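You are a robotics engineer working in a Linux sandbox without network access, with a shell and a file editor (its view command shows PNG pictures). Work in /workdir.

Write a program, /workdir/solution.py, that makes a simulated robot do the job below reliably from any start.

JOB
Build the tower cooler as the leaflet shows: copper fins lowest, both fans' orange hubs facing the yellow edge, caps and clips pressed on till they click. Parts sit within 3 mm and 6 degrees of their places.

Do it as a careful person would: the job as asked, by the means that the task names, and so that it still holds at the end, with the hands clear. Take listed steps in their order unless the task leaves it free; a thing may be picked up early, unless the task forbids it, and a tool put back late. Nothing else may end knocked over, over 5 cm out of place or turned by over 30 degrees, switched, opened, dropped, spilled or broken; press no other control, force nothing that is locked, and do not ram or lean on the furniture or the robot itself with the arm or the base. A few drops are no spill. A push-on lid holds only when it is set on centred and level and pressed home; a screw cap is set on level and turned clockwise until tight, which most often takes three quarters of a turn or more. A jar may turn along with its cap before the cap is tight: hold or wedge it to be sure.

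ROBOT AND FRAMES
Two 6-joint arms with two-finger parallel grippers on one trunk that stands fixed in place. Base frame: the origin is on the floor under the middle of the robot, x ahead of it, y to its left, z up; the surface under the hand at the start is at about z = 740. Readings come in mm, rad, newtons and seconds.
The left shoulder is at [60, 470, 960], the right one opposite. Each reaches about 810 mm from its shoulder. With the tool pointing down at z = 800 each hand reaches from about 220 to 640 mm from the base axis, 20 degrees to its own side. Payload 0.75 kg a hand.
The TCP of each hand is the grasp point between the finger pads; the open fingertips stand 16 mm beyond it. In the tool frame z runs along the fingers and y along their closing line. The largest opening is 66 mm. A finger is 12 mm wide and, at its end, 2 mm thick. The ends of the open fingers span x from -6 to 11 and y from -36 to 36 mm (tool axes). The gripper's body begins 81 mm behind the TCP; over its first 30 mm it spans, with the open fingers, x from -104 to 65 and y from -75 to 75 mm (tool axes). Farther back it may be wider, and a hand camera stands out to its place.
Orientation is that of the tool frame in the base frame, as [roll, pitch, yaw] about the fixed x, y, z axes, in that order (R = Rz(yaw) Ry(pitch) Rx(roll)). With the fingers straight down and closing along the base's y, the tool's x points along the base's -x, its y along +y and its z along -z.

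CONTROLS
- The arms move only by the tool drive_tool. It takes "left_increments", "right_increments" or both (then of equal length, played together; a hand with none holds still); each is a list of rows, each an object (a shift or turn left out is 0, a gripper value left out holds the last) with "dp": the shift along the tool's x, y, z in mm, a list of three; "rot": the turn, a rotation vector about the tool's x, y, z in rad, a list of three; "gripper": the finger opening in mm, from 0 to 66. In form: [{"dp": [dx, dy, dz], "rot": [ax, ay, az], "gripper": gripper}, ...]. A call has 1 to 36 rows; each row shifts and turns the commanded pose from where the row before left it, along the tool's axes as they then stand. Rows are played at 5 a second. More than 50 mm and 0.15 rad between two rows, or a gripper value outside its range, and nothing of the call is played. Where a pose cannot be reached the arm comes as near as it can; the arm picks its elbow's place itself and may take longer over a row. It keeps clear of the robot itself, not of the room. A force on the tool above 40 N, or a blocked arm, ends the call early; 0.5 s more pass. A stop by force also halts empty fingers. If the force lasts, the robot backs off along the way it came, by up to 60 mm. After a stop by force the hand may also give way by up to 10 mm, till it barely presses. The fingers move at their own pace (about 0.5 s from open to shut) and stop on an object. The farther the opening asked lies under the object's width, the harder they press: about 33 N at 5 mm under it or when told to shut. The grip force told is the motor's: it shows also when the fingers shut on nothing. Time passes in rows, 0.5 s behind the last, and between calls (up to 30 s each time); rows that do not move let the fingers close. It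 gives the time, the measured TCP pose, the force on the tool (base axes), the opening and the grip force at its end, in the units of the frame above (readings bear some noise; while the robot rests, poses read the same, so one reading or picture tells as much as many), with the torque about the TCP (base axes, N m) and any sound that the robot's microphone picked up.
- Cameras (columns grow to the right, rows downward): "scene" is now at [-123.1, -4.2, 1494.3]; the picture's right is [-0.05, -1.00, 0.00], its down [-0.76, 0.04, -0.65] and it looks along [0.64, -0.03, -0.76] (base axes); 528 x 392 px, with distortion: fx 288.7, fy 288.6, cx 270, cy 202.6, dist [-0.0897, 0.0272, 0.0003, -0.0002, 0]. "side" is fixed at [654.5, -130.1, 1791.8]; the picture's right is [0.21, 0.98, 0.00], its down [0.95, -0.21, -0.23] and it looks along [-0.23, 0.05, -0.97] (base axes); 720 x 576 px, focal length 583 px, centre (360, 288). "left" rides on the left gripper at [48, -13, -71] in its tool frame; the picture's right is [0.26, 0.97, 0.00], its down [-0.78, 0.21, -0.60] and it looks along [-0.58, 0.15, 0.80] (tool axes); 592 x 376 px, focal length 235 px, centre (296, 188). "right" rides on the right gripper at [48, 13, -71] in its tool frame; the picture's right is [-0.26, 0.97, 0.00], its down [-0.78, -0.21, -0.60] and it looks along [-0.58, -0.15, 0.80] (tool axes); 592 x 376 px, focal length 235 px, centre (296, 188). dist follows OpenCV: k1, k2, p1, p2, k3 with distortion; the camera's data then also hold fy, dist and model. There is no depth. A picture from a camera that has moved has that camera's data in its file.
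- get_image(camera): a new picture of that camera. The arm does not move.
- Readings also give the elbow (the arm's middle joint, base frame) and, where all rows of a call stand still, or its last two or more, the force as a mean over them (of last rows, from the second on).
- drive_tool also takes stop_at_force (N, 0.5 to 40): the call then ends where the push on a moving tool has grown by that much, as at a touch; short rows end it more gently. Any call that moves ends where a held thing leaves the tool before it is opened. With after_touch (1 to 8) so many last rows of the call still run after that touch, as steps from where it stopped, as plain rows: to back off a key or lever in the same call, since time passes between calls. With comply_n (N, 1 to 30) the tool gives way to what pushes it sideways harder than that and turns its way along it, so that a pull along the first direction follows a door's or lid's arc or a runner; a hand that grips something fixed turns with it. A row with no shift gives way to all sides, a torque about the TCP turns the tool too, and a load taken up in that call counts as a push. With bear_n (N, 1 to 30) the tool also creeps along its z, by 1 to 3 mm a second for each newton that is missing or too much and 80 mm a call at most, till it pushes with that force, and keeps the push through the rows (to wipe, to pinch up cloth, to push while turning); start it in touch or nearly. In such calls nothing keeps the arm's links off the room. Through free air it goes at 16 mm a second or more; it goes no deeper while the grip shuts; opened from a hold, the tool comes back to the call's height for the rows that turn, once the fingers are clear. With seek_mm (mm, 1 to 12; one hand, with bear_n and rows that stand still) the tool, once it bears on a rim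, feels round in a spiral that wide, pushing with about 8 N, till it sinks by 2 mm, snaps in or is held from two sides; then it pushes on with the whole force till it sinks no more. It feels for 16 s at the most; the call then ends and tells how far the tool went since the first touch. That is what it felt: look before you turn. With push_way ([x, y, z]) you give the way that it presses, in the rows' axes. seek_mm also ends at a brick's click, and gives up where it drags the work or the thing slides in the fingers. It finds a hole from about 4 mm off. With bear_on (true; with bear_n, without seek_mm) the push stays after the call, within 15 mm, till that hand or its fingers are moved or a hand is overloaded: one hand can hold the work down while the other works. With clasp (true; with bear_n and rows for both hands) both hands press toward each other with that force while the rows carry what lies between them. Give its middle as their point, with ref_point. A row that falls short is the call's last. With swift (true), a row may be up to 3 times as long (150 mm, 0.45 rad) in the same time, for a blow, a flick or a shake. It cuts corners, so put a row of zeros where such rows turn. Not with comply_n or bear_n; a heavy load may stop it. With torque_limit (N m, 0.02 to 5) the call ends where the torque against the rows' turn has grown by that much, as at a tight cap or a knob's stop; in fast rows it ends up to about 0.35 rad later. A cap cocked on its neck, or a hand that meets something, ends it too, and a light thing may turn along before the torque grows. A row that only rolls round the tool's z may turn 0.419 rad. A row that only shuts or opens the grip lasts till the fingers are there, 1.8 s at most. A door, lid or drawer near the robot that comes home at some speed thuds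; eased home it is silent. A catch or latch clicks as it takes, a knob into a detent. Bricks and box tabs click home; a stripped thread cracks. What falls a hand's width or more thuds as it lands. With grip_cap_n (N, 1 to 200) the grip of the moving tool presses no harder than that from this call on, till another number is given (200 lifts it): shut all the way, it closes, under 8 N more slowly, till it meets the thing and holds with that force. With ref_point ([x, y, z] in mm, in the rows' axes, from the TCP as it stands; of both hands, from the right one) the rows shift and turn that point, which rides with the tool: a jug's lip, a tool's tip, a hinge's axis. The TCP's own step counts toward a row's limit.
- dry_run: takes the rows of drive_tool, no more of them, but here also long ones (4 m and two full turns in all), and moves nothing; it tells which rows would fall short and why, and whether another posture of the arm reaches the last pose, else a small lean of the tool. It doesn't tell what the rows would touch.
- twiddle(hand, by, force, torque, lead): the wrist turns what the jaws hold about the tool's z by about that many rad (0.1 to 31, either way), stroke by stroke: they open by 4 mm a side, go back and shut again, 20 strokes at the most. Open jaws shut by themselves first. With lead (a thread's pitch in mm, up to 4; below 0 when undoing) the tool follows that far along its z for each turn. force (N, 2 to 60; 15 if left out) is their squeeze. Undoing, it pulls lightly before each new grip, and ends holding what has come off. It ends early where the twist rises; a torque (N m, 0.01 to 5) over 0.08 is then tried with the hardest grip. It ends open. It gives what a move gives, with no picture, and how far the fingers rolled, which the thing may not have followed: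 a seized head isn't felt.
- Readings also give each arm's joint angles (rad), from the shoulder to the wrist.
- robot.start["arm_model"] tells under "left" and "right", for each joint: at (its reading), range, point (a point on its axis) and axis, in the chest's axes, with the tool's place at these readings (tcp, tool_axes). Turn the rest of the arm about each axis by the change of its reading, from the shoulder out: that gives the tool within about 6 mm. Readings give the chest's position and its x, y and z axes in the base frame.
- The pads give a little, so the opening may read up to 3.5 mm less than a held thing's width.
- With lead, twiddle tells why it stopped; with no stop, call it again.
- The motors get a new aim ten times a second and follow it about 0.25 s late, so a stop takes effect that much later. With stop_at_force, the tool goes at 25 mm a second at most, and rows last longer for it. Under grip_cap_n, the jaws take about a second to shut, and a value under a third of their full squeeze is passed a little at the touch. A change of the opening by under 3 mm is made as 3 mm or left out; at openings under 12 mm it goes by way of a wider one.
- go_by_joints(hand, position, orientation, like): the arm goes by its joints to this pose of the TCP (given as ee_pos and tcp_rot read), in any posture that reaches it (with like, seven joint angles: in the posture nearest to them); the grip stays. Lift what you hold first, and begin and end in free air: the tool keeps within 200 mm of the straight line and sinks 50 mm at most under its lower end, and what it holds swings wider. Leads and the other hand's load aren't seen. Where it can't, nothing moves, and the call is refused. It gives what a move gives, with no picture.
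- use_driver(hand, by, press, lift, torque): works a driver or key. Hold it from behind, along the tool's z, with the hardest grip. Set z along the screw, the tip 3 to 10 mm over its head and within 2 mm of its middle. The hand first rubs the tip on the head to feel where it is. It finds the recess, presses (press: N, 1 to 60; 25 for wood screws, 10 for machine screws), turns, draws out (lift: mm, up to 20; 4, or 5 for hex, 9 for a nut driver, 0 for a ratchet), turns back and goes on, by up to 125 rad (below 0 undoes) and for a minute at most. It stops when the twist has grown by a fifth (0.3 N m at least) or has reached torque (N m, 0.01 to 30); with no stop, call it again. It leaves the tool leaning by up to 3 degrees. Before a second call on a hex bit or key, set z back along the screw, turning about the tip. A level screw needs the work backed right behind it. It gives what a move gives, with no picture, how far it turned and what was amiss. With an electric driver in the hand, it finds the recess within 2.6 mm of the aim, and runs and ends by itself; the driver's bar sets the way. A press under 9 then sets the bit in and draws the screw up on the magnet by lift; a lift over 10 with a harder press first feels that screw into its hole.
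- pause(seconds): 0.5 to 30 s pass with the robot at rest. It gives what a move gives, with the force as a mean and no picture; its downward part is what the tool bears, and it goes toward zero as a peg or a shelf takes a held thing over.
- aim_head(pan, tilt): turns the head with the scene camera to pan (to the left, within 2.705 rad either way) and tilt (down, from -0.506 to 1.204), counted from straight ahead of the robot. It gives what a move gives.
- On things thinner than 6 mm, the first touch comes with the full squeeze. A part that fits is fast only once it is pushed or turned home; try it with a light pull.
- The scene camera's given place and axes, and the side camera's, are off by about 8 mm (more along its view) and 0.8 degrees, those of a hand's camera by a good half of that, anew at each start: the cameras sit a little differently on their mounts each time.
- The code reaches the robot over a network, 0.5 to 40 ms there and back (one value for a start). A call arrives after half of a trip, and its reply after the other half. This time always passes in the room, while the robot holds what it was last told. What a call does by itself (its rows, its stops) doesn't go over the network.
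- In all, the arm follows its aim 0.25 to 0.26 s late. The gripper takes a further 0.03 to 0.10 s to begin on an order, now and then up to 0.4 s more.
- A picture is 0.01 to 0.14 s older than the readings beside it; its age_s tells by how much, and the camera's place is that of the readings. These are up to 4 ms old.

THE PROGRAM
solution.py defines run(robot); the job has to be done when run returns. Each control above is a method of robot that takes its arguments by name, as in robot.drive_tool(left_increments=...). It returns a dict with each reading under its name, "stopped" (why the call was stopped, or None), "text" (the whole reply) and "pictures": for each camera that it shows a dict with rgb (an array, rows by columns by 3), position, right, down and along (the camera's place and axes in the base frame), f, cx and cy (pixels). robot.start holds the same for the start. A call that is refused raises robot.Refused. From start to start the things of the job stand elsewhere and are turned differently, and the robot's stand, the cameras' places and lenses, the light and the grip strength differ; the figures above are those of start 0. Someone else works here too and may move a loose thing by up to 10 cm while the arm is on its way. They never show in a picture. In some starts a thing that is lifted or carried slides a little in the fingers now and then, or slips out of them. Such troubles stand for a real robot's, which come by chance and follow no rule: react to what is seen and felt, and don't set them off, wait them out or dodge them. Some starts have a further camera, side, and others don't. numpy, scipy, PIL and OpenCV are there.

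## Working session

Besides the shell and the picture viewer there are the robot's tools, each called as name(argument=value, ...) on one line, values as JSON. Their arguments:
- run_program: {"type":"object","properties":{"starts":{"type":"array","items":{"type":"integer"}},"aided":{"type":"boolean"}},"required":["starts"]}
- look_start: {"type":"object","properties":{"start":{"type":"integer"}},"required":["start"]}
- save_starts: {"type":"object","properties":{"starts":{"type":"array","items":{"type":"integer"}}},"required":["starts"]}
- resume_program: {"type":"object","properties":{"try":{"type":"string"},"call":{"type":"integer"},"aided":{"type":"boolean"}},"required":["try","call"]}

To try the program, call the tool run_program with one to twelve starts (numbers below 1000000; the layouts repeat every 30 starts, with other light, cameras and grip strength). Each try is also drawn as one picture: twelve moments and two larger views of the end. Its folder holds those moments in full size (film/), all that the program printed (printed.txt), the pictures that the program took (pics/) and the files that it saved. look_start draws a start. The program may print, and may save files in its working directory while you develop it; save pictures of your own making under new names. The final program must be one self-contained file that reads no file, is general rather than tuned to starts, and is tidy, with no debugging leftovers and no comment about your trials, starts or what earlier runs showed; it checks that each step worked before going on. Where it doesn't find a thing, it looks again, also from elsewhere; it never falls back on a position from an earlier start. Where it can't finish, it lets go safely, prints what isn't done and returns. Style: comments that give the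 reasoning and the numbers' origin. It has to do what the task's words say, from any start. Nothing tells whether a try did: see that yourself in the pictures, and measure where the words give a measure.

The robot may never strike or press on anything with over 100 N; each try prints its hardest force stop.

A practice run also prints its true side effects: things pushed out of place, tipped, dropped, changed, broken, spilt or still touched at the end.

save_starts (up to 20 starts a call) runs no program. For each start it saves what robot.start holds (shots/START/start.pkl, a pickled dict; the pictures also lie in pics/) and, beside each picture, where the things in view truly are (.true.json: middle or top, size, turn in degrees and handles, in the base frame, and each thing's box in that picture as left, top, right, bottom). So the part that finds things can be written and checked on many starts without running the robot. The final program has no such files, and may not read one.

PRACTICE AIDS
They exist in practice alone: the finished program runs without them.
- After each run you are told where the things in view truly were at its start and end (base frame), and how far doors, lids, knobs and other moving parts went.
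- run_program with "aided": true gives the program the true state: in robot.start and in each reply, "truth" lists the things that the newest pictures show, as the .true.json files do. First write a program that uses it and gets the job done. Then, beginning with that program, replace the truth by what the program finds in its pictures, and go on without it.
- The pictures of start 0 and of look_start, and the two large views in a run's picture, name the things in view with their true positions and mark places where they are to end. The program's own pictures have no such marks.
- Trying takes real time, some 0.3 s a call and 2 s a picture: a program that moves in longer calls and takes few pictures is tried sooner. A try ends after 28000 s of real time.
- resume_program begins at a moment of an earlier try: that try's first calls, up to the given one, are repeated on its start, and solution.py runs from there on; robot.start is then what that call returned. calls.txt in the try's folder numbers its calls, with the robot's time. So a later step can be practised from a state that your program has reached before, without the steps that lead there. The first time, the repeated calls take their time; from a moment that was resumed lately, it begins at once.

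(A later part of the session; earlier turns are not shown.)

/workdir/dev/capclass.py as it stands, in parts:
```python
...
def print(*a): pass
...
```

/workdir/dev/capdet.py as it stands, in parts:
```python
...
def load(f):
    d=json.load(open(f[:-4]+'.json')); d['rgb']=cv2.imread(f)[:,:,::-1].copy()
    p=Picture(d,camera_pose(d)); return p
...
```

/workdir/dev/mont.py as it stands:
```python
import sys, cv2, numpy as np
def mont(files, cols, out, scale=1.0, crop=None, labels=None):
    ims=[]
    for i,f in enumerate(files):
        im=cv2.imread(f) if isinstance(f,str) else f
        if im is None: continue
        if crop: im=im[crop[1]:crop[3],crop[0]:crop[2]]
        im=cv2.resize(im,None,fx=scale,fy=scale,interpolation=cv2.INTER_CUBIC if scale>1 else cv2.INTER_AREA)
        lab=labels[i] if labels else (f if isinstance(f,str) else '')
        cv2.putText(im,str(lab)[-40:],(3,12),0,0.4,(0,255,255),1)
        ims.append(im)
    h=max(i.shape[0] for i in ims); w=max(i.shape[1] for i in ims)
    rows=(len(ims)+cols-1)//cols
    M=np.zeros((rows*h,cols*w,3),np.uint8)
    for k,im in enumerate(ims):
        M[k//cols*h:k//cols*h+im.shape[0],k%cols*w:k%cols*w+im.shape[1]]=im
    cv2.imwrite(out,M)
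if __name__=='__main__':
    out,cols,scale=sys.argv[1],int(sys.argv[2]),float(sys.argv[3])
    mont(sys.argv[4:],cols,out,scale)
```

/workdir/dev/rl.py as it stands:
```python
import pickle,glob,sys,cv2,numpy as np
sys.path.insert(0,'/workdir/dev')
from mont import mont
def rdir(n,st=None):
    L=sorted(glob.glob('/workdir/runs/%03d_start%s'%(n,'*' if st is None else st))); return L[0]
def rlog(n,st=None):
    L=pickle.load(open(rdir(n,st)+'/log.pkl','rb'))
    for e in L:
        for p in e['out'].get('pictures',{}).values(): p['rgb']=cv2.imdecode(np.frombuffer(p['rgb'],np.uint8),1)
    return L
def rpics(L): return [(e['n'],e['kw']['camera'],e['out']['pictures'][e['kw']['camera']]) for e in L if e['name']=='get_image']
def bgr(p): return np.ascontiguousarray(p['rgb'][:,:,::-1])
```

```bash
cd /workdir && cat dev/end.py | cut -c1-220; cat src/c_parts.py | cut -c1-200 | sed -n 1,110p
```

```text
"""dev/end.py RUN : end state against the seats, and troubles"""
import sys,glob,pickle,re,numpy as np
Z={'fan cradle':[779],'copper fin pack':[788,797],'aluminium fin pack':[805,814,822,830],'top cover':[839],'cooler fan':[817],'pipe cap':[850],'fan clip':[856]}
for d in sorted(glob.glob('/workdir/runs/%03d_start*'%int(sys.argv[1])),key=lambda d:int(d.split('start')[1])):
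    try: L=pickle.load(open(d+'/log.pkl','rb'))
    except Exception: print(d,'no log'); continue
    T=next(e['out']['truth'] for e in L[::-1] if e['out'].get('truth')); c=next(t for t in T if 'core' in t['name']); a=np.radians(c['yaw']); bad=[]
    for t in T:
        if t['name'] in Z:
            v=np.array(t['centre'])-c['centre']; x,y=np.cos(a)*v[0]+np.sin(a)*v[1],-np.sin(a)*v[0]+np.cos(a)*v[1]
            X,Y={'cooler fan':(0,35),'pipe cap':(17,12),'fan clip':(34,0)}.get(t['name'],(0,0)); dz=min(abs(t['centre'][2]-z) for z in Z[t['name']])
            e=np.linalg.norm([abs(x)-X,abs(y)-Y,dz]); P=360 if t['name']=='cooler fan' else 180
            dy=0 if 'cap' in t['name'] else abs((t['yaw']-c['yaw']+P/2)%P-P/2)
            if e>2.3 or dy>3 or t['tilt']>3: bad.append((t['name'],round(e,1),dy,t['tilt']))
    tr=[l.strip()[:70] for l in open(d+'/debug.txt') if 'Once more' in l or 'FAIL' in l or 'Traceback' in l]
    print(d.split('/')[-1],len(L),'calls',len(tr),'troubles',bad)
# ======================================================================================
# The parts.  Sizes were measured with the hand cameras.  Each origin is the middle of the
# underside; x is the plates' long way, and the yellow edge and the hubs face -y.
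# ======================================================================================
PIPES = [(-17.0, -12.0), (17.0, -12.0), (-17.0, 12.0), (17.0, 12.0)]   # these take the caps
POSTS = [(-34.0, 0.0), (34.0, 0.0)]                                    # these take the clips
ROD_TOP = 112.0
BLOCK_TOP = 28.0        # the cradle sits on the core's copper block
CRADLE_DECK = 16.0      # the fin packs sit on the cradle's deck
POCKET_FLOOR = 9.0
POCKET_DEPTH = 13.0
POCKET_Y = 35.0
PLATE = 8.0             # thickness of a fin pack and of the cover
LAYER = 8.45            # and their distance in the stack
STACK_TOP = BLOCK_TOP + CRADLE_DECK + 6 * LAYER + PLATE
SOCKET_SEAT = ROD_TOP - 8       # a rod goes 8 mm deep into a cap or a clip
PACKS = ("copper", "aluminium")
PLATES = PACKS + ("cover",)
FAN_FACE = shift(z=40) @ turn(x=90 * DEG)


def drilled(shape, z, face=np.eye(4)):
    for x, y in PIPES + POSTS:
        shape.mark(circle(x, y, 3.25, 12), z, face, 1.3)
    return shape


def core_shape():
    s = Shape(3.0).prism(rectangle(-64.8, 64.8, -55.1, 55.1), 0, 15.6, weights=(0.4, 0.4, 1))
    s.mark(rectangle(-60.4, 60.4, -55.3, -47.7), 16.1)
    s.prism(rectangle(-39.6, 39.6, -19.3, 19.3), 15.6, 28.3, weights=(0.3, 0.3, 1))
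    for x0, x1 in ((-59.8, -41), (41, 59.8)):
        s.prism(rectangle(x0, x1, -11.8, 11.8), 15.6, 23.3, weights=(0, 0, 0.6))
    for x, y in PIPES + POSTS:
        s.prism(circle(x, y, 2.95, 12), 28.3, ROD_TOP - 2.2, weights=(0.5, 1, 0))
        s.prism(circle(x, y, 2.95, 12), ROD_TOP - 2.2, ROD_TOP, circle(x, y, 1.7, 12))
    return s


def cradle_shape():
    s = Shape(3.0).prism(rectangle(-44.1, 44.1, -51, 51), 0, POCKET_FLOOR, weights=(0.6, 0.6, 0))
    s.prism(rectangle(-44.1, 44.1, -22.1, 22.1, 2.2), POCKET_FLOOR, CRADLE_DECK, weights=(0.3, 0, 1))
    for flip in (np.eye(4), turn(z=np.pi)):
        for wall, rim in (((-44.1, 44.1, 48.1, 51), (-44.1, 44.1, 49.6, 51)),
                          ((40.5, 44.1, 24.8, 48.1), (42.5, 44.1, 24.8, 48.1)),
                          ((-44.1, -40.5, 24.8, 48.1), (-44.1, -42.5, 24.8, 48.1))):
            s.prism(rectangle(*wall), POCKET_FLOOR, 17.5, frame=flip, weights=(0, 0, 0))
            s.prism(rectangle(*wall), 17.5, 22, rectangle(*rim), flip, weights=(0.3, 0, 0.3))
    return drilled(s, CRADLE_DECK)


def plate_shape(corner):
    s = Shape().prism(rectangle(-40.05, 40.05, -22.05, 22.05, corner), 0, PLATE, weights=(0.5, 0.3, 1))
    return drilled(drilled(s, PLATE), 0, turn(x=np.pi))


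def fan_shape():
    """From above only the short edges tell where a fan is along its length, so they count more."""
    s = Shape().prism(rectangle(-40, 40, -40, 40, 4), -12.5, 12.5, frame=FAN_FACE, weights=(1, 3, 1))
    for face in (FAN_FACE, FAN_FACE @ turn(y=np.pi)):
        s.mark(circle(0, 0, 38, 40), 12.5, face, 0.5)
    return s.mark(circle(0, 0, 13, 24), 12.5, FAN_FACE)


def clip_shape():
    s = Shape(2.0).prism(rectangle(-5, 5, -51.5, 51.5), 14.7, 24)
    s.prism(circle(0, 0, 5.9), 0, 14.7, weights=(1, 1, 0)).mark(circle(0, 0, 3.2, 12), 0, turn(x=np.pi))
    for flip in (np.eye(4), turn(z=np.pi)):
        s.line(*carry(flip, [(-5, 51.5, 24), (5, 51.5, 24)]), flip[:3, 1], UP, weight=3)     # as with a fan
        s.prism(rectangle(-5, 5, 48.2, 51.5), 5.2, 14.7, frame=flip, weights=(0, 1, 0))
        s.prism(rectangle(-5, 5, 50.8, 51.5), 1.4, 5.2, rectangle(-5, 5, 48.2, 51.5), flip, (0.6, 0.6, 0))
    return s


def cap_shape():
    """The sides mirror whatever is around, so the flat top counts most."""
    s = Shape(1.2).prism(circle(0, 0, 6, 24), 0, 11, weights=(0.6, 0.6, 0))
    s.mark(circle(0, 0, 3.2, 12), 0, turn(x=np.pi))
    return s.prism(circle(0, 0, 6, 24), 11, 12.3, circle(0, 0, 5.05, 24), weights=(0.6, 0, 1))


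SHAPES = {"core": core_shape(), "cradle": cradle_shape(), "copper": plate_shape(2.3), "aluminium": plate_shape(2.3),
          "cover": plate_shape(4.0), "fan": fan_shape(), "clip": clip_shape(), "cap": cap_shape()}


def corners_of(kind, pose):
    return carry(pose, np.vstack([corners for _, _, corners in SHAPES[kind].solids]))


def centre_of(kind, pose):
    corners = corners_of(kind, pose)
    return (corners.min(0) + corners.max(0)) / 2


# The fingers are wedges that toe in by 6 degrees, so they hold with their tips.  The middle
# of the tips' edge lies beside the TCP.
TIP = np.array([3.6, 0.0, 15.4])
PALM = -73.5        # along the tool's z: where the rods' tops were felt to touch between the fingers


def finger_shape(opening):
    return fingers_at(round(2 * opening) / 2)


@functools.lru_cache(None)
def fingers_at(opening):
    s = Shape(3.0)
    for side in (-1, 1):
        def section(x0, x1, y0, y1):
            return rectangle(x0, x1, *sorted([side * (opening / 2 + y0), side * (opening / 2 + y1)]))
```

```bash
cd /workdir && cat src/l_fitting.py | cut -c1-200
```

```text
# ======================================================================================
# Fitting a part to the tower.  The rods' pointed tips catch a hole from 1.5 mm off, and the
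# pockets' sloping rims a fan from 2 mm off.  The arm gives by about 1 mm for each newton,
# so aiming some millimetres past a rim is a gentle way to feel whether the load got by it.
# ======================================================================================
NUDGES = [(0, 0)] * 3 + [(1.3, 0), (-1.3, 0), (0, 1.3), (0, -1.3)]      # fresh looks first, then a little aside


class Fitter(Hauler):
    def vantages(self, arm, T, point):
        """Up to three different poses near T, the best first, from which the camera fixes this point of the
        tower as it looks past the load.  The load should not be held out toward the bench's edge for that."""
        picture, options = copy.copy(arm.picture), [(np.inf, T)]
        lever, safe = np.c_[np.eye(3), np.cross(np.eye(3), point)][:2], max((T @ arm.grasp)[0, 3] - self.brink, 0)
        for aside in lattice((-50, -25, 0, 25, 60, 100), range(-125, 126, 25), (0, 30)):
            pose = shift(*aside[0] * unit(T[:3, 0] * (1, 1, 0)) + aside[1] * T[:3, 1] + aside[2] * UP) @ T
            if not arm.reaches(pose, 3):
                continue
            picture.camera = pose @ arm.mount
            e = picture.edges_of(self.tower, self.core.pose, [(SHAPES[arm.load.kind], pose @ arm.grasp)])
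            if len(e) > 40:
                J = picture.linearise(e, self.core.pose)[2]
                variance = inv(J.T @ (J * e[:, 13:]) / 9 + np.diag(np.array([10, 10, 1.5, 0.004, 0.004, 0.1]) ** -2.0))
                doubt = np.trace(lever @ variance @ lever.T) + (0.004 * norm(aside)) ** 2
                options.append((doubt + 0.04 * max((T - pose)[0, 3] - safe, 0), pose))
        chosen = []
        for _, pose in sorted(options, key=lambda option: option[0]):
            if len(chosen) < 3 and all(norm((pose - other)[:2, 3]) > 45 for other in chosen):
                chosen.append(pose)
        return chosen

    def seated(self, arm, seat):
        """The hand's pose with its load on this seat."""
        return self.core.pose @ seat @ inv(arm.grasp)

    def height_over(self, arm, T):
        return (arm.pose @ arm.grasp - T @ arm.grasp)[2, 3]

    def take_aim(self, arm, seat, entry, attempt):
        """Look at the load and the tower from over the place where they first meet, `entry` above the seat.
        The same view would give the same error again, so the next attempt takes another."""
        poses = self.vantages(arm, shift(z=entry + 18) @ self.seated(arm, seat), seat[:3, 3] + entry * UP)
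        self.other(arm).park()
        arm.travel(poses[attempt % len(poses)])
        picture = self.regard_load(arm)
        if not self.measure(picture, self.core, 10, (-4, 0, 4), [(SHAPES[arm.load.kind], arm.pose @ arm.grasp)], least=0.45):
            raise self.lose(self.core)

    def hover(self, arm, T, entry):
        """Come down to just over `entry`.  Ever smaller steps keep the joints' friction on one side,
        so that each step can correct the last."""
        for height in (16, 11, 8, 6, 4.5, 3, 2):
            arm.move(shift(z=entry + height) @ T, pace=15)
            miss = (arm.pose @ arm.grasp - T @ arm.grasp)[:3, 3]
            if height <= 6 and norm(miss[:2]) < 0.5:
                break
        print("   hover h", height, "miss", miss - entry * UP)

    def sinks(self, arm, T, height, slack):
        """Lower the load to this height over pose T; whether it gets within `slack` of it."""
        arm.move(shift(z=height) @ T, pace=5 if self.height_over(arm, T) - height < 25 else 10, free=False)
        print("   sinks to %.1f: %.1f" % (height, self.height_over(arm, T)), (offset(T, arm.pose) * (1, 1, 0, 57, 57, 57))[[0, 1, 3, 4, 5]], arm.clicked)
        return self.height_over(arm, T) < height + slack

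    def thread(self, arm, seat):
        """Slide a plate down the six rods."""
        entry = ROD_TOP - seat[2, 3]
        for attempt, nudge in enumerate(NUDGES):
            self.take_aim(arm, seat, entry, attempt)
            T = self.seated(arm, seat @ shift(*nudge))
            self.hover(arm, T, entry)
            if self.sinks(arm, T, entry - 9, 4.5) and (self.sinks(arm, T, -3, 6.5) or self.sinks(arm, T, -10, 13.5)):
                return
            arm.move(shift(z=entry + 18) @ T, pace=10)
        raise Trouble("the %s does not go onto the rods" % arm.load.kind)

    def stir(self, arm, T, force, radius):
        """Bear down from the present height over pose T and circle, which lets a load slide off a slope or a ledge."""
        T, k = shift(z=(arm.pose - T)[2, 3]) @ T, np.arange(13)
        places = radius * np.minimum(1, (12 - k) / 4)[:, None] * np.c_[np.cos(k * np.pi / 4), np.sin(k * np.pi / 4)]
        arm.follow([arm.joints_for(shift(*place) @ T) for place in places], free=False, press=force)

    def works_down(self, arm, T, force, radius, height):
        """Stir for as long as the load keeps sinking; whether it gets down to this height over pose T."""
        stalls = 0
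        while stalls < 2:
            before = self.height_over(arm, T)
            self.stir(arm, T, force, radius + stalls)
            print("   stir %.1f -> %.1f" % (before, self.height_over(arm, T)), (arm.pose - T)[:2, 3], arm.reply[arm.side + "_force"], arm.clicked)
            if self.height_over(arm, T) < height:
                return True
            stalls += before - self.height_over(arm, T) < 1
        return False

    def creep(self, arm, T, height):
        """Lower the load toward this height over pose T, in steps so small that a contact does not
        push the hand aside; how far above it the load stays."""
        before, now = np.inf, self.height_over(arm, T)
        while now > height + 1 and before - now > 0.8:
            arm.move(shift(z=max(now - 4, height - 1)) @ T, pace=5, free=False)
            before, now = now, self.height_over(arm, T)
        print("   hop %.1f" % now, (inv(self.core.pose) @ arm.pose @ arm.grasp)[:2, 3], arm.reply[arm.side + "_force"])
        return now - height

    def slot(self, arm, seat):
        """Lower a fan into its pocket.  It keeps clear of the packs, whose edges would catch it, steps
        inward to miss the pocket's rim, and then outward to miss the deck's edge."""
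        def place(outward):
            return self.seated(arm, shift(along, (outward + aside) * np.sign(seat[1, 3])) @ seat)

        entry, rim = STACK_TOP - seat[2, 3], POCKET_DEPTH
        for attempt, tries in enumerate(([(0, 0), (0, 1.2), (1.5, 0), (-1.5, 0)], [(0, 0), (0, -1.2), (3, 0), (-3, 0)])):
            along = aside = 0
            self.take_aim(arm, seat, entry, attempt)
            self.hover(arm, place(3.5), entry)
            for along, aside in tries if self.sinks(arm, place(3.5), entry - 10, 5) else ():
                self.hover(arm, place(2.5), rim)
                arm.move(shift(z=rim - 0.5) @ place(0.5), pace=5, free=False)
                if self.creep(arm, place(0.3), rim - 4) < 1.8:
                    arm.move(shift(z=rim - 4) @ place(1.8), free=False)
                    if self.creep(arm, place(1.8), 0) < 3 or self.works_down(arm, place(1.8), 4, 1.5, 3):
                        # A fan that rests on a corner swings in the fingers and only seems to sink.
                        self.regard_load(arm)
                        if lean(arm.pose @ arm.grasp) < 4 * DEG:
                            return
            arm.move(shift(z=entry + 18) @ place(3.5), pace=12)
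        raise Trouble("the fan does not go into its pocket")

    def push(self, arm, T, forces):
        """Push straight down over pose T with each force in turn, until there is a click."""
        for force in forces:
            if arm.clicked or abs(arm.reply[arm.side + "_force"][2]) > 33:      # the robot stops itself at 40 N
                break
            q = arm.joints_for(shift(z=(arm.pose - T)[2, 3]) @ T)
            lead = arm.strain(q, -force * UP)
            arm.drive([q - sag(q) + lead + np.clip(lead / 0.01, -1, 1) * PLAY] * 2)
            print("   push", force, (arm.pose - T)[:3, 3], arm.reply[arm.side + "_force"], arm.opening, arm.clicked)
        arm.relax()

    def snap_on(self, arm, seat):
        """Put a cap or a clip on its rod, and push as hard as the pads' friction allows."""
        entry = ROD_TOP - seat[2, 3]
        first = entry + 5 * (arm.load.kind == "clip")       # its legs meet the fans before that
        arm.clicked = False
        for attempt, nudge in enumerate(NUDGES):
            self.take_aim(arm, seat, first, attempt)
            T = self.seated(arm, seat) @ shift(*nudge)
            self.hover(arm, T, first)
            self.sinks(arm, T, entry - 3, 0)
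            # A cap that is pushed while it sits on the rod's point cocks; a clip is kept square by its legs.
            if self.works_down(arm, T, 3, 1.5, 3.5) or self.height_over(arm, T) < 5 or arm.clicked or arm.load.kind == "clip":
                self.push(arm, T, (6, 9, 12, 14))
                if arm.clicked or self.height_over(arm, T) < 4:
                    return
            arm.move(shift(z=first + 18) @ T, pace=10)
        raise Trouble("the %s does not go onto its rod" % arm.load.kind)

    def press_home(self, arm, kind, seat):
        """Press on the top with the shut fingertips.  Their lower corner goes on the middle, or the part would cock."""
        pose, T = self.core.pose @ seat, self.seated(arm, seat)
        corner = min(carry(T, [TIP + (x, 0, 0.057 * x) for x in (-4.5, 4.5)]), key=lambda point: point[2])
        T = shift(*np.r_[pose[:2, 3], corners_of(kind, pose)[:, 2].max()] - corner) @ T
        self.other(arm).park()
        arm.travel(shift(z=22) @ T, grip=0)
        self.hover(arm, T, 3)
        arm.move(T, pace=4, free=False)
        self.push(arm, T, (6, 10, 14, 18, 22, 26, 30))
        arm.move(shift(z=22) @ T)

    def tug(self, arm, seat):
        """Grip the part on its rod and pull lightly; whether it is fast.  If not, push it on afresh."""
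        T = self.core.pose @ seat @ inv(arm.held)
        arm.move(shift(z=25) @ T, grip=arm.hold.width + 9)
        self.hover(arm, T, 0)
        arm.move(shift(z=0.5) @ T, free=False)
        arm.set_grip(0)
        T = arm.pose
        arm.move(shift(z=5.5) @ T, pace=3, free=False)
        rise = (arm.pose - T)[2, 3]
        print("   tug", rise, arm.opening, arm.reply[arm.side + "_force"])
        if rise > 2.5:
            self.works_down(arm, T, 3, 1, 2)
        self.push(arm, T, (6, 9, 12, 14))
        arm.set_grip(arm.hold.width + 9)
        arm.move(shift(z=25) @ T)
        return rise < 2

    def snaps_home(self, arm, kind, seat):
        """Press on a cap or a clip until it has clicked or proves fast; whether it does."""
        for _ in range(3):
            with contextlib.suppress(Trouble):      # the robot's own stop on force only ends one press
                if not arm.clicked:
                    self.press_home(arm, kind, seat)
                if arm.clicked or self.tug(arm, seat):
                    return True
        return arm.clicked

    def views_of_seat(self, arm, kind, seat):
        """Pictures of a seat: from where the hand has let go, and then from the sides.  Only its face shows how a fan stands."""
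        pose = self.core.pose @ seat
        arm.travel(arm.drawn_in(shift(z=ROD_TOP - seat[2, 3] + 20) @ self.seated(arm, seat)), floor=TABLE + ROD_TOP + 18)
        if kind != "fan":
            yield self.look(arm)
        inward = heading(self.core.pose, 1) + np.pi * (seat[1, 3] > 0)
        for aside in (0, 0.7, -0.7):
            looker = min(self.arms, key=lambda arm: abs(wrap(inward + aside - np.arctan2(*(pose[:2, 3] - arm.shoulder[:2])[::-1]))))
            yield self.view(looker, corners_of(kind, pose).mean(0), 190, inward + aside)

    def over_seat(self, arm, kind, seat):
        """Look for a part on its seat, above it, or (a fan) with one end on the pocket's wall; a sighting, or None."""
        places = [shift(z=rise) for rise in np.arange(0, POCKET_DEPTH + 4 if kind == "fan" else ROD_TOP - seat[2, 3] + 4, 5)]
        if kind == "fan":
            places += [shift(end * x, 0, 7) @ turn(y=-end * swing * DEG) for end in (-1, 1) for x, swing in ((3, 6), (5, 11), (12, 11), (22, 13))]
        elif kind in PLATES:    # if it is missing, the layer below looks just like it
            places.append(shift(z=-LAYER))
        for picture in filter(None, self.views_of_seat(arm, kind, seat)):
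            self.measure(picture, self.core, 8, (0,), [(SHAPES[kind], self.core.pose @ seat)])
            home, screens = self.core.pose @ seat, [(self.tower, self.core.pose)]
            fits = [picture.fit(SHAPES[kind], home @ place, (2, 1.5, 2.5, 0.03, 0.03, 0.02), screens=screens) for place in places]
            fit = max(fits, key=lambda fit: fit.share + 0.1 * (fit is fits[0]))
            print("   over_seat", kind, round(fit.share, 2), round(fit.seen), fits.index(fit), offset(home, fit.pose) * (1, 1, 1, 57, 57, 57))
            if fit.share > 0.55 and (fit.pose - home)[2, 3] > -LAYER / 4:
                return Sighting(picture, kind, fit, screens)
        return None

    def is_on(self, arm, part, seat, felt):
        """Whether a part that has left the hand is on its seat; if not, it is loose again.  What was
        felt to go on is doubted only if it is seen elsewhere."""
        def near():
            home = self.core.pose @ seat
            print("   near", offset(home, part.pose) * (1, 1, 1, 57, 57, 57))
            return (norm(middle(part) - centre_of(part.kind, home)) < (4.5 if part.kind == "fan" or not felt else 7)
                    and (part.kind != "fan" or norm(offset(home, part.pose)[3:]) < 5 * DEG))

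        sighting = self.over_seat(arm, part.kind, seat)
        if sighting is None:
            felt &= part.kind not in PLATES     # these always show well
            if self.find_again(part, everywhere=not felt):
                return False
            if not felt:
                raise Failure("a %s has been dropped and cannot be found" % part.kind)
            return True
        part.lay(sighting.pose, False)
        if near() and sighting.hub > -0.3:
            return True
        # One picture tells a distance poorly.
        if part.kind != "cap" and (near() if self.examine(part, [[sighting]]) else felt):
            return True
        self.loose.append(part)
        return False
```

```bash
cd /workdir && python - <<'EOF' 2>&1 | cut -c1-220 | head -40
import pickle,numpy as np
L=pickle.load(open('runs/081_start427/log.pkl','rb'))
last=None
for e in L:
    T=e['out'].get('truth')
    if not T: continue
    f=[(t['name'],t['centre'],t['tilt']) for t in T if 'alum' in t['name'] and t['tilt']>20]
    if f and f!=last: print(e['n'],e.get('name') or e.get('call'),f); last=f
print(L[0].keys())
print([t for t in L[-1]['out'].get('truth',[]) if 'alum' in t['name']][:1])
EOF
ls runs/081_start427/pics | sed -n '1,3p'; ls runs/081_start427/pics | wc -l
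```

```text
305 drive_tool [('aluminium fin pack', [365.0, -125.0, 754.0], 167)]
322 drive_tool [('aluminium fin pack', [366.0, -123.0, 754.0], 167)]
323 drive_tool [('aluminium fin pack', [365.0, -123.0, 776.0], 167)]
325 drive_tool [('aluminium fin pack', [411.0, -105.0, 870.0], 178)]
327 drive_tool [('aluminium fin pack', [459.0, -107.0, 871.0], 180)]
328 drive_tool [('aluminium fin pack', [461.0, -107.0, 867.0], 180)]
329 drive_tool [('aluminium fin pack', [461.0, -106.0, 864.0], 180)]
330 drive_tool [('aluminium fin pack', [461.0, -107.0, 864.0], 180)]
331 drive_tool [('aluminium fin pack', [460.0, -108.0, 858.0], 180)]
332 drive_tool [('aluminium fin pack', [459.0, -106.0, 858.0], 180)]
333 drive_tool [('aluminium fin pack', [461.0, -107.0, 858.0], 180)]
334 drive_tool [('aluminium fin pack', [461.0, -106.0, 847.0], 180)]
335 drive_tool [('aluminium fin pack', [461.0, -106.0, 822.0], 180)]
336 drive_tool [('aluminium fin pack', [461.0, -107.0, 822.0], 180)]
377 drive_tool [('aluminium fin pack', [461.0, -106.0, 822.0], 180)]
537 drive_tool [('aluminium fin pack', [461.0, -107.0, 822.0], 180)]
604 drive_tool [('aluminium fin pack', [462.0, -107.0, 822.0], 179)]
605 drive_tool [('aluminium fin pack', [462.0, -106.0, 823.0], 178)]
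608 drive_tool [('aluminium fin pack', [461.0, -106.0, 822.0], 180)]
616 drive_tool [('aluminium fin pack', [461.0, -107.0, 822.0], 180)]
619 drive_tool [('aluminium fin pack', [462.0, -107.0, 822.0], 179)]
620 drive_tool [('aluminium fin pack', [461.0, -107.0, 822.0], 180)]
dict_keys(['name', 'kw', 'out', 'n'])
[{'name': 'aluminium fin pack', 'centre': [461.0, -107.0, 822.0], 'size': [80.0, 44.0, 8.0], 'yaw': -93.0, 'tilt': 180, 'foot_top_z': [818.0, 826.0]}]
000_left.json
000_left.png
000_right.json
404
```

```bash
cd /workdir && ls runs/081_start427/pics | grep png | awk -F_ '{print $0}' | tr '\n' ' ' | cut -c1-1500; echo; python - <<'EOF' 2>&1 | cut -c1-220 | head -40
import pickle,numpy as np
L=pickle.load(open('runs/081_start427/log.pkl','rb'))
for e in L:
    if 280<=e['n']<=326 and e['name']=='get_image': print(e['n'], list(e['out']['pictures'].keys()), {k:type(v) for k,v in list(e['out']['pictures'].values())[0].items()}.keys())
EOF
sed -n 1,30p dev/cl.py | cut -c1-200
```

```text
000_left.png 000_right.png 000_scene.png 000_side.png 003_left.png 005_left.png 008_left.png 011_right.png 013_right.png 016_right.png 020_right.png 022_right.png 024_right.png 027_right.png 029_right.png 032_right.png 034_right.png 037_right.png 039_right.png 042_right.png 045_right.png 049_left.png 051_left.png 053_left.png 056_left.png 058_left.png 061_left.png 064_left.png 066_left.png 079_left.png 084_right.png 087_right.png 100_right.png 103_right.png 105_right.png 112_right.png 114_right.png 125_right.png 129_left.png 131_left.png 137_left.png 140_left.png 146_left.png 150_right.png 152_right.png 159_right.png 161_right.png 174_right.png 178_left.png 180_left.png 187_left.png 189_left.png 195_left.png 199_right.png 201_right.png 207_right.png 210_right.png 223_right.png 226_left.png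 228_left.png 235_left.png 237_left.png 243_left.png 247_right.png 249_right.png 255_right.png 257_right.png 268_right.png 272_left.png 274_left.png 280_left.png 282_left.png 288_left.png 292_right.png 294_right.png 300_right.png 302_right.png 313_right.png 316_left.png 318_left.png 325_left.png 327_left.png 333_left.png 337_right.png 339_right.png 345_right.png 350_right.png 352_right.png 355_right.png 357_right.png 359_right.png 366_right.png 368_right.png 381_right.png 384_left.png 386_left.png 392_left.png 398_left.png 400_left.png 402_left.png 405_right.png 407_right.png 413_right.png 416_right.png 425_right.png 427_right.png 429_right.png 435_right.png 437_right.png 450_right.png 452_r

285 ['left'] dict_keys(['position', 'right', 'down', 'along', 'f', 'cx', 'cy', 'age_s', 'rgb'])
287 ['left'] dict_keys(['position', 'right', 'down', 'along', 'f', 'cx', 'cy', 'age_s', 'rgb'])
293 ['left'] dict_keys(['position', 'right', 'down', 'along', 'f', 'cx', 'cy', 'age_s', 'rgb'])
296 ['right'] dict_keys(['position', 'right', 'down', 'along', 'f', 'cx', 'cy', 'age_s', 'rgb'])
298 ['right'] dict_keys(['position', 'right', 'down', 'along', 'f', 'cx', 'cy', 'age_s', 'rgb'])
304 ['right'] dict_keys(['position', 'right', 'down', 'along', 'f', 'cx', 'cy', 'age_s', 'rgb'])
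309 ['right'] dict_keys(['position', 'right', 'down', 'along', 'f', 'cx', 'cy', 'age_s', 'rgb'])
311 ['right'] dict_keys(['position', 'right', 'down', 'along', 'f', 'cx', 'cy', 'age_s', 'rgb'])
313 ['right'] dict_keys(['position', 'right', 'down', 'along', 'f', 'cx', 'cy', 'age_s', 'rgb'])
315 ['right'] dict_keys(['position', 'right', 'down', 'along', 'f', 'cx', 'cy', 'age_s', 'rgb'])
317 ['right'] dict_keys(['position', 'right', 'down', 'along', 'f', 'cx', 'cy', 'age_s', 'rgb'])
324 ['right'] dict_keys(['position', 'right', 'down', 'along', 'f', 'cx', 'cy', 'age_s', 'rgb'])
326 ['right'] dict_keys(['position', 'right', 'down', 'along', 'f', 'cx', 'cy', 'age_s', 'rgb'])
import sys; sys.path.insert(0,'/workdir/dev')
from rl import *
n,st,a=int(sys.argv[1]),int(sys.argv[2]),int(sys.argv[3]); b=int(sys.argv[4]) if len(sys.argv)>4 else 10**6
L=rlog(n,st); ims=[]; lab=[]
if a<0: a+=L[-1]['n']
for e in L:
    if not a<=e['n']<=b: continue
    o=e['out']
    if e['name']=='get_image': ims.append(bgr(o['pictures'][e['kw']['camera']])); lab.append(e['n']); print(e['n'],'pic',e['kw']['camera']); continue
    for h in('left','right'):
        if h+'_increments' in e['kw']:
            R=e['kw'][h+'_increments']; snd=[l for l in o['text'].split('\n') if 'sound' in l.lower() or 'heard' in l.lower() or 'click' in l.lower()]
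            print(e['n'],h[0],len(R),'d',np.sum([r.get('dp',[0,0,0]) for r in R],0).round(1),'pos',o[h+'_ee_pos'],'F',o[h+'_force'],'w',o[h+'_gripper_width'],o[h+'_grasp_force'],{k:v for k,v in e['kw'
if ims: mont(ims[-9:],3,'/workdir/v/cl.png',labels=lab[-9:])
```

```bash
cd /workdir && python - <<'EOF' 2>&1 | cut -c1-220 | head
import sys; sys.path.insert(0,'dev')
from rl import *
import cv2
L=rlog(81,427); ims=[];lab=[]
for e in L:
    if e['name']=='get_image' and e['n'] in (298,304,317,324):
        im=bgr(list(e['out']['pictures'].values())[0]); ims.append(cv2.resize(im[60:330,120:470],None,fx=2.2,fy=2.2,interpolation=cv2.INTER_CUBIC)); lab.append(e['n'])
cv2.imwrite('v/flip.png',np.vstack([np.hstack(ims[:2]),np.hstack(ims[2:])]))
EOF
```

```text
(no output)
```

View /workdir/v/flip.png

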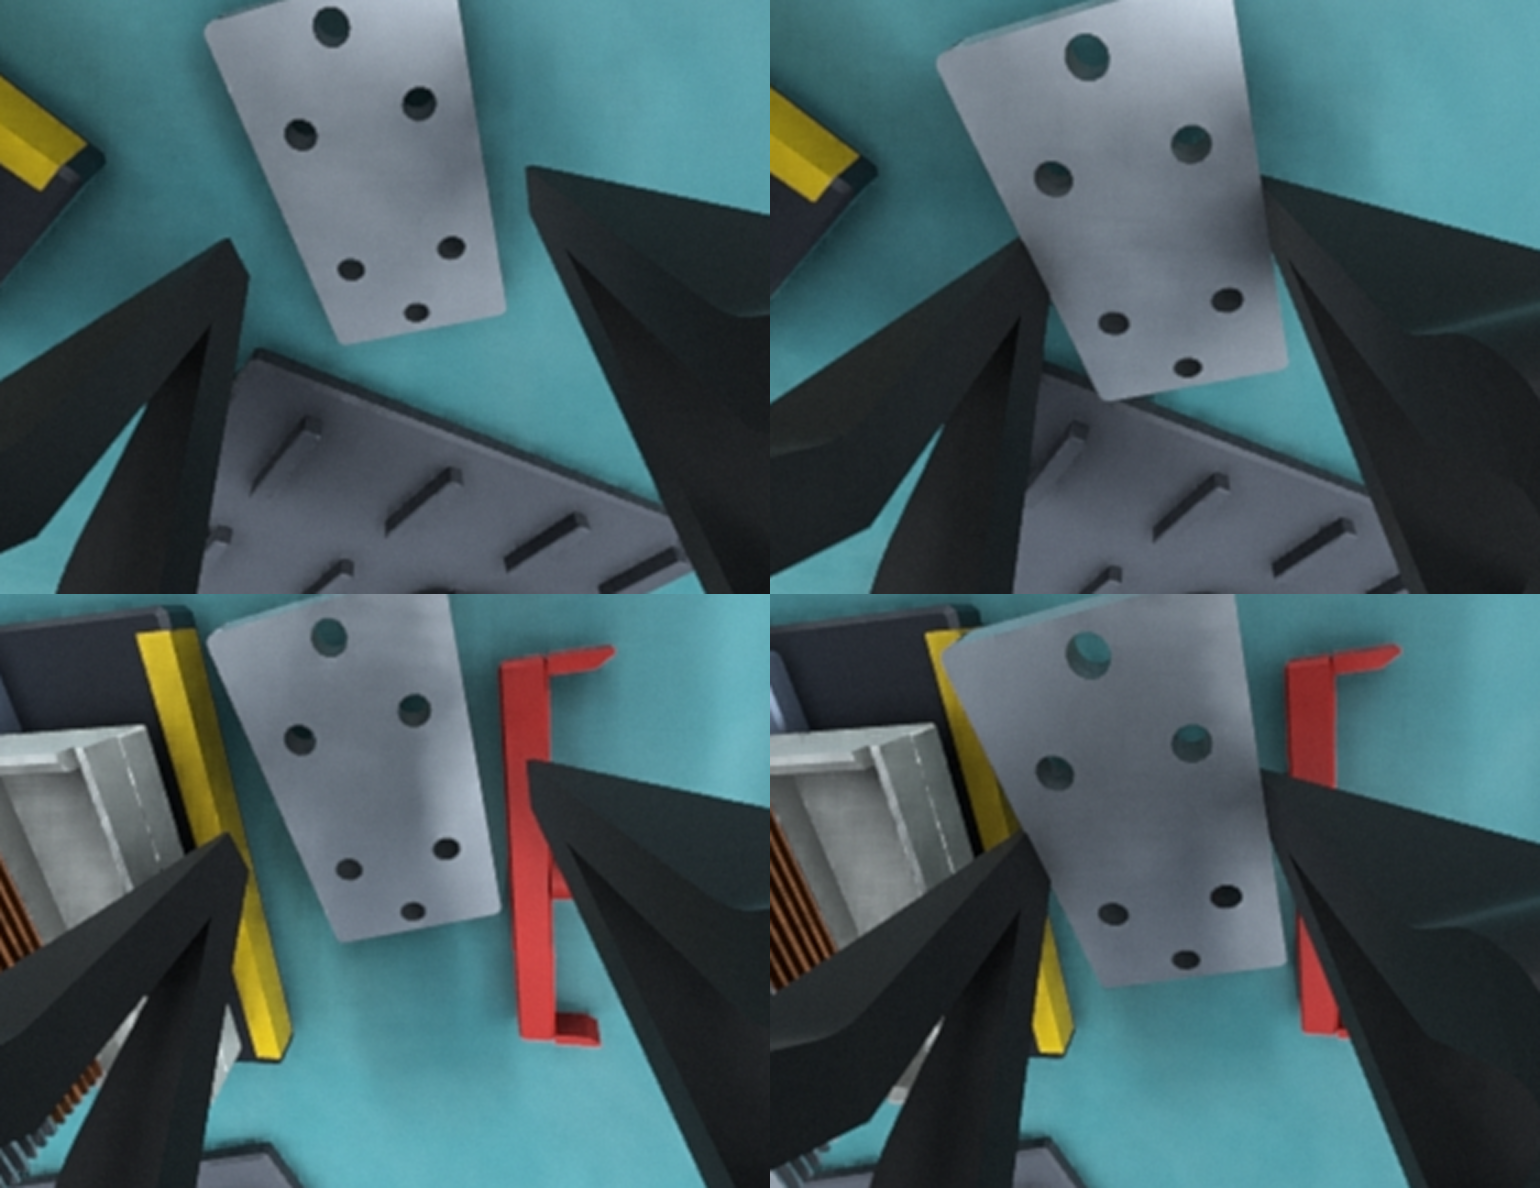

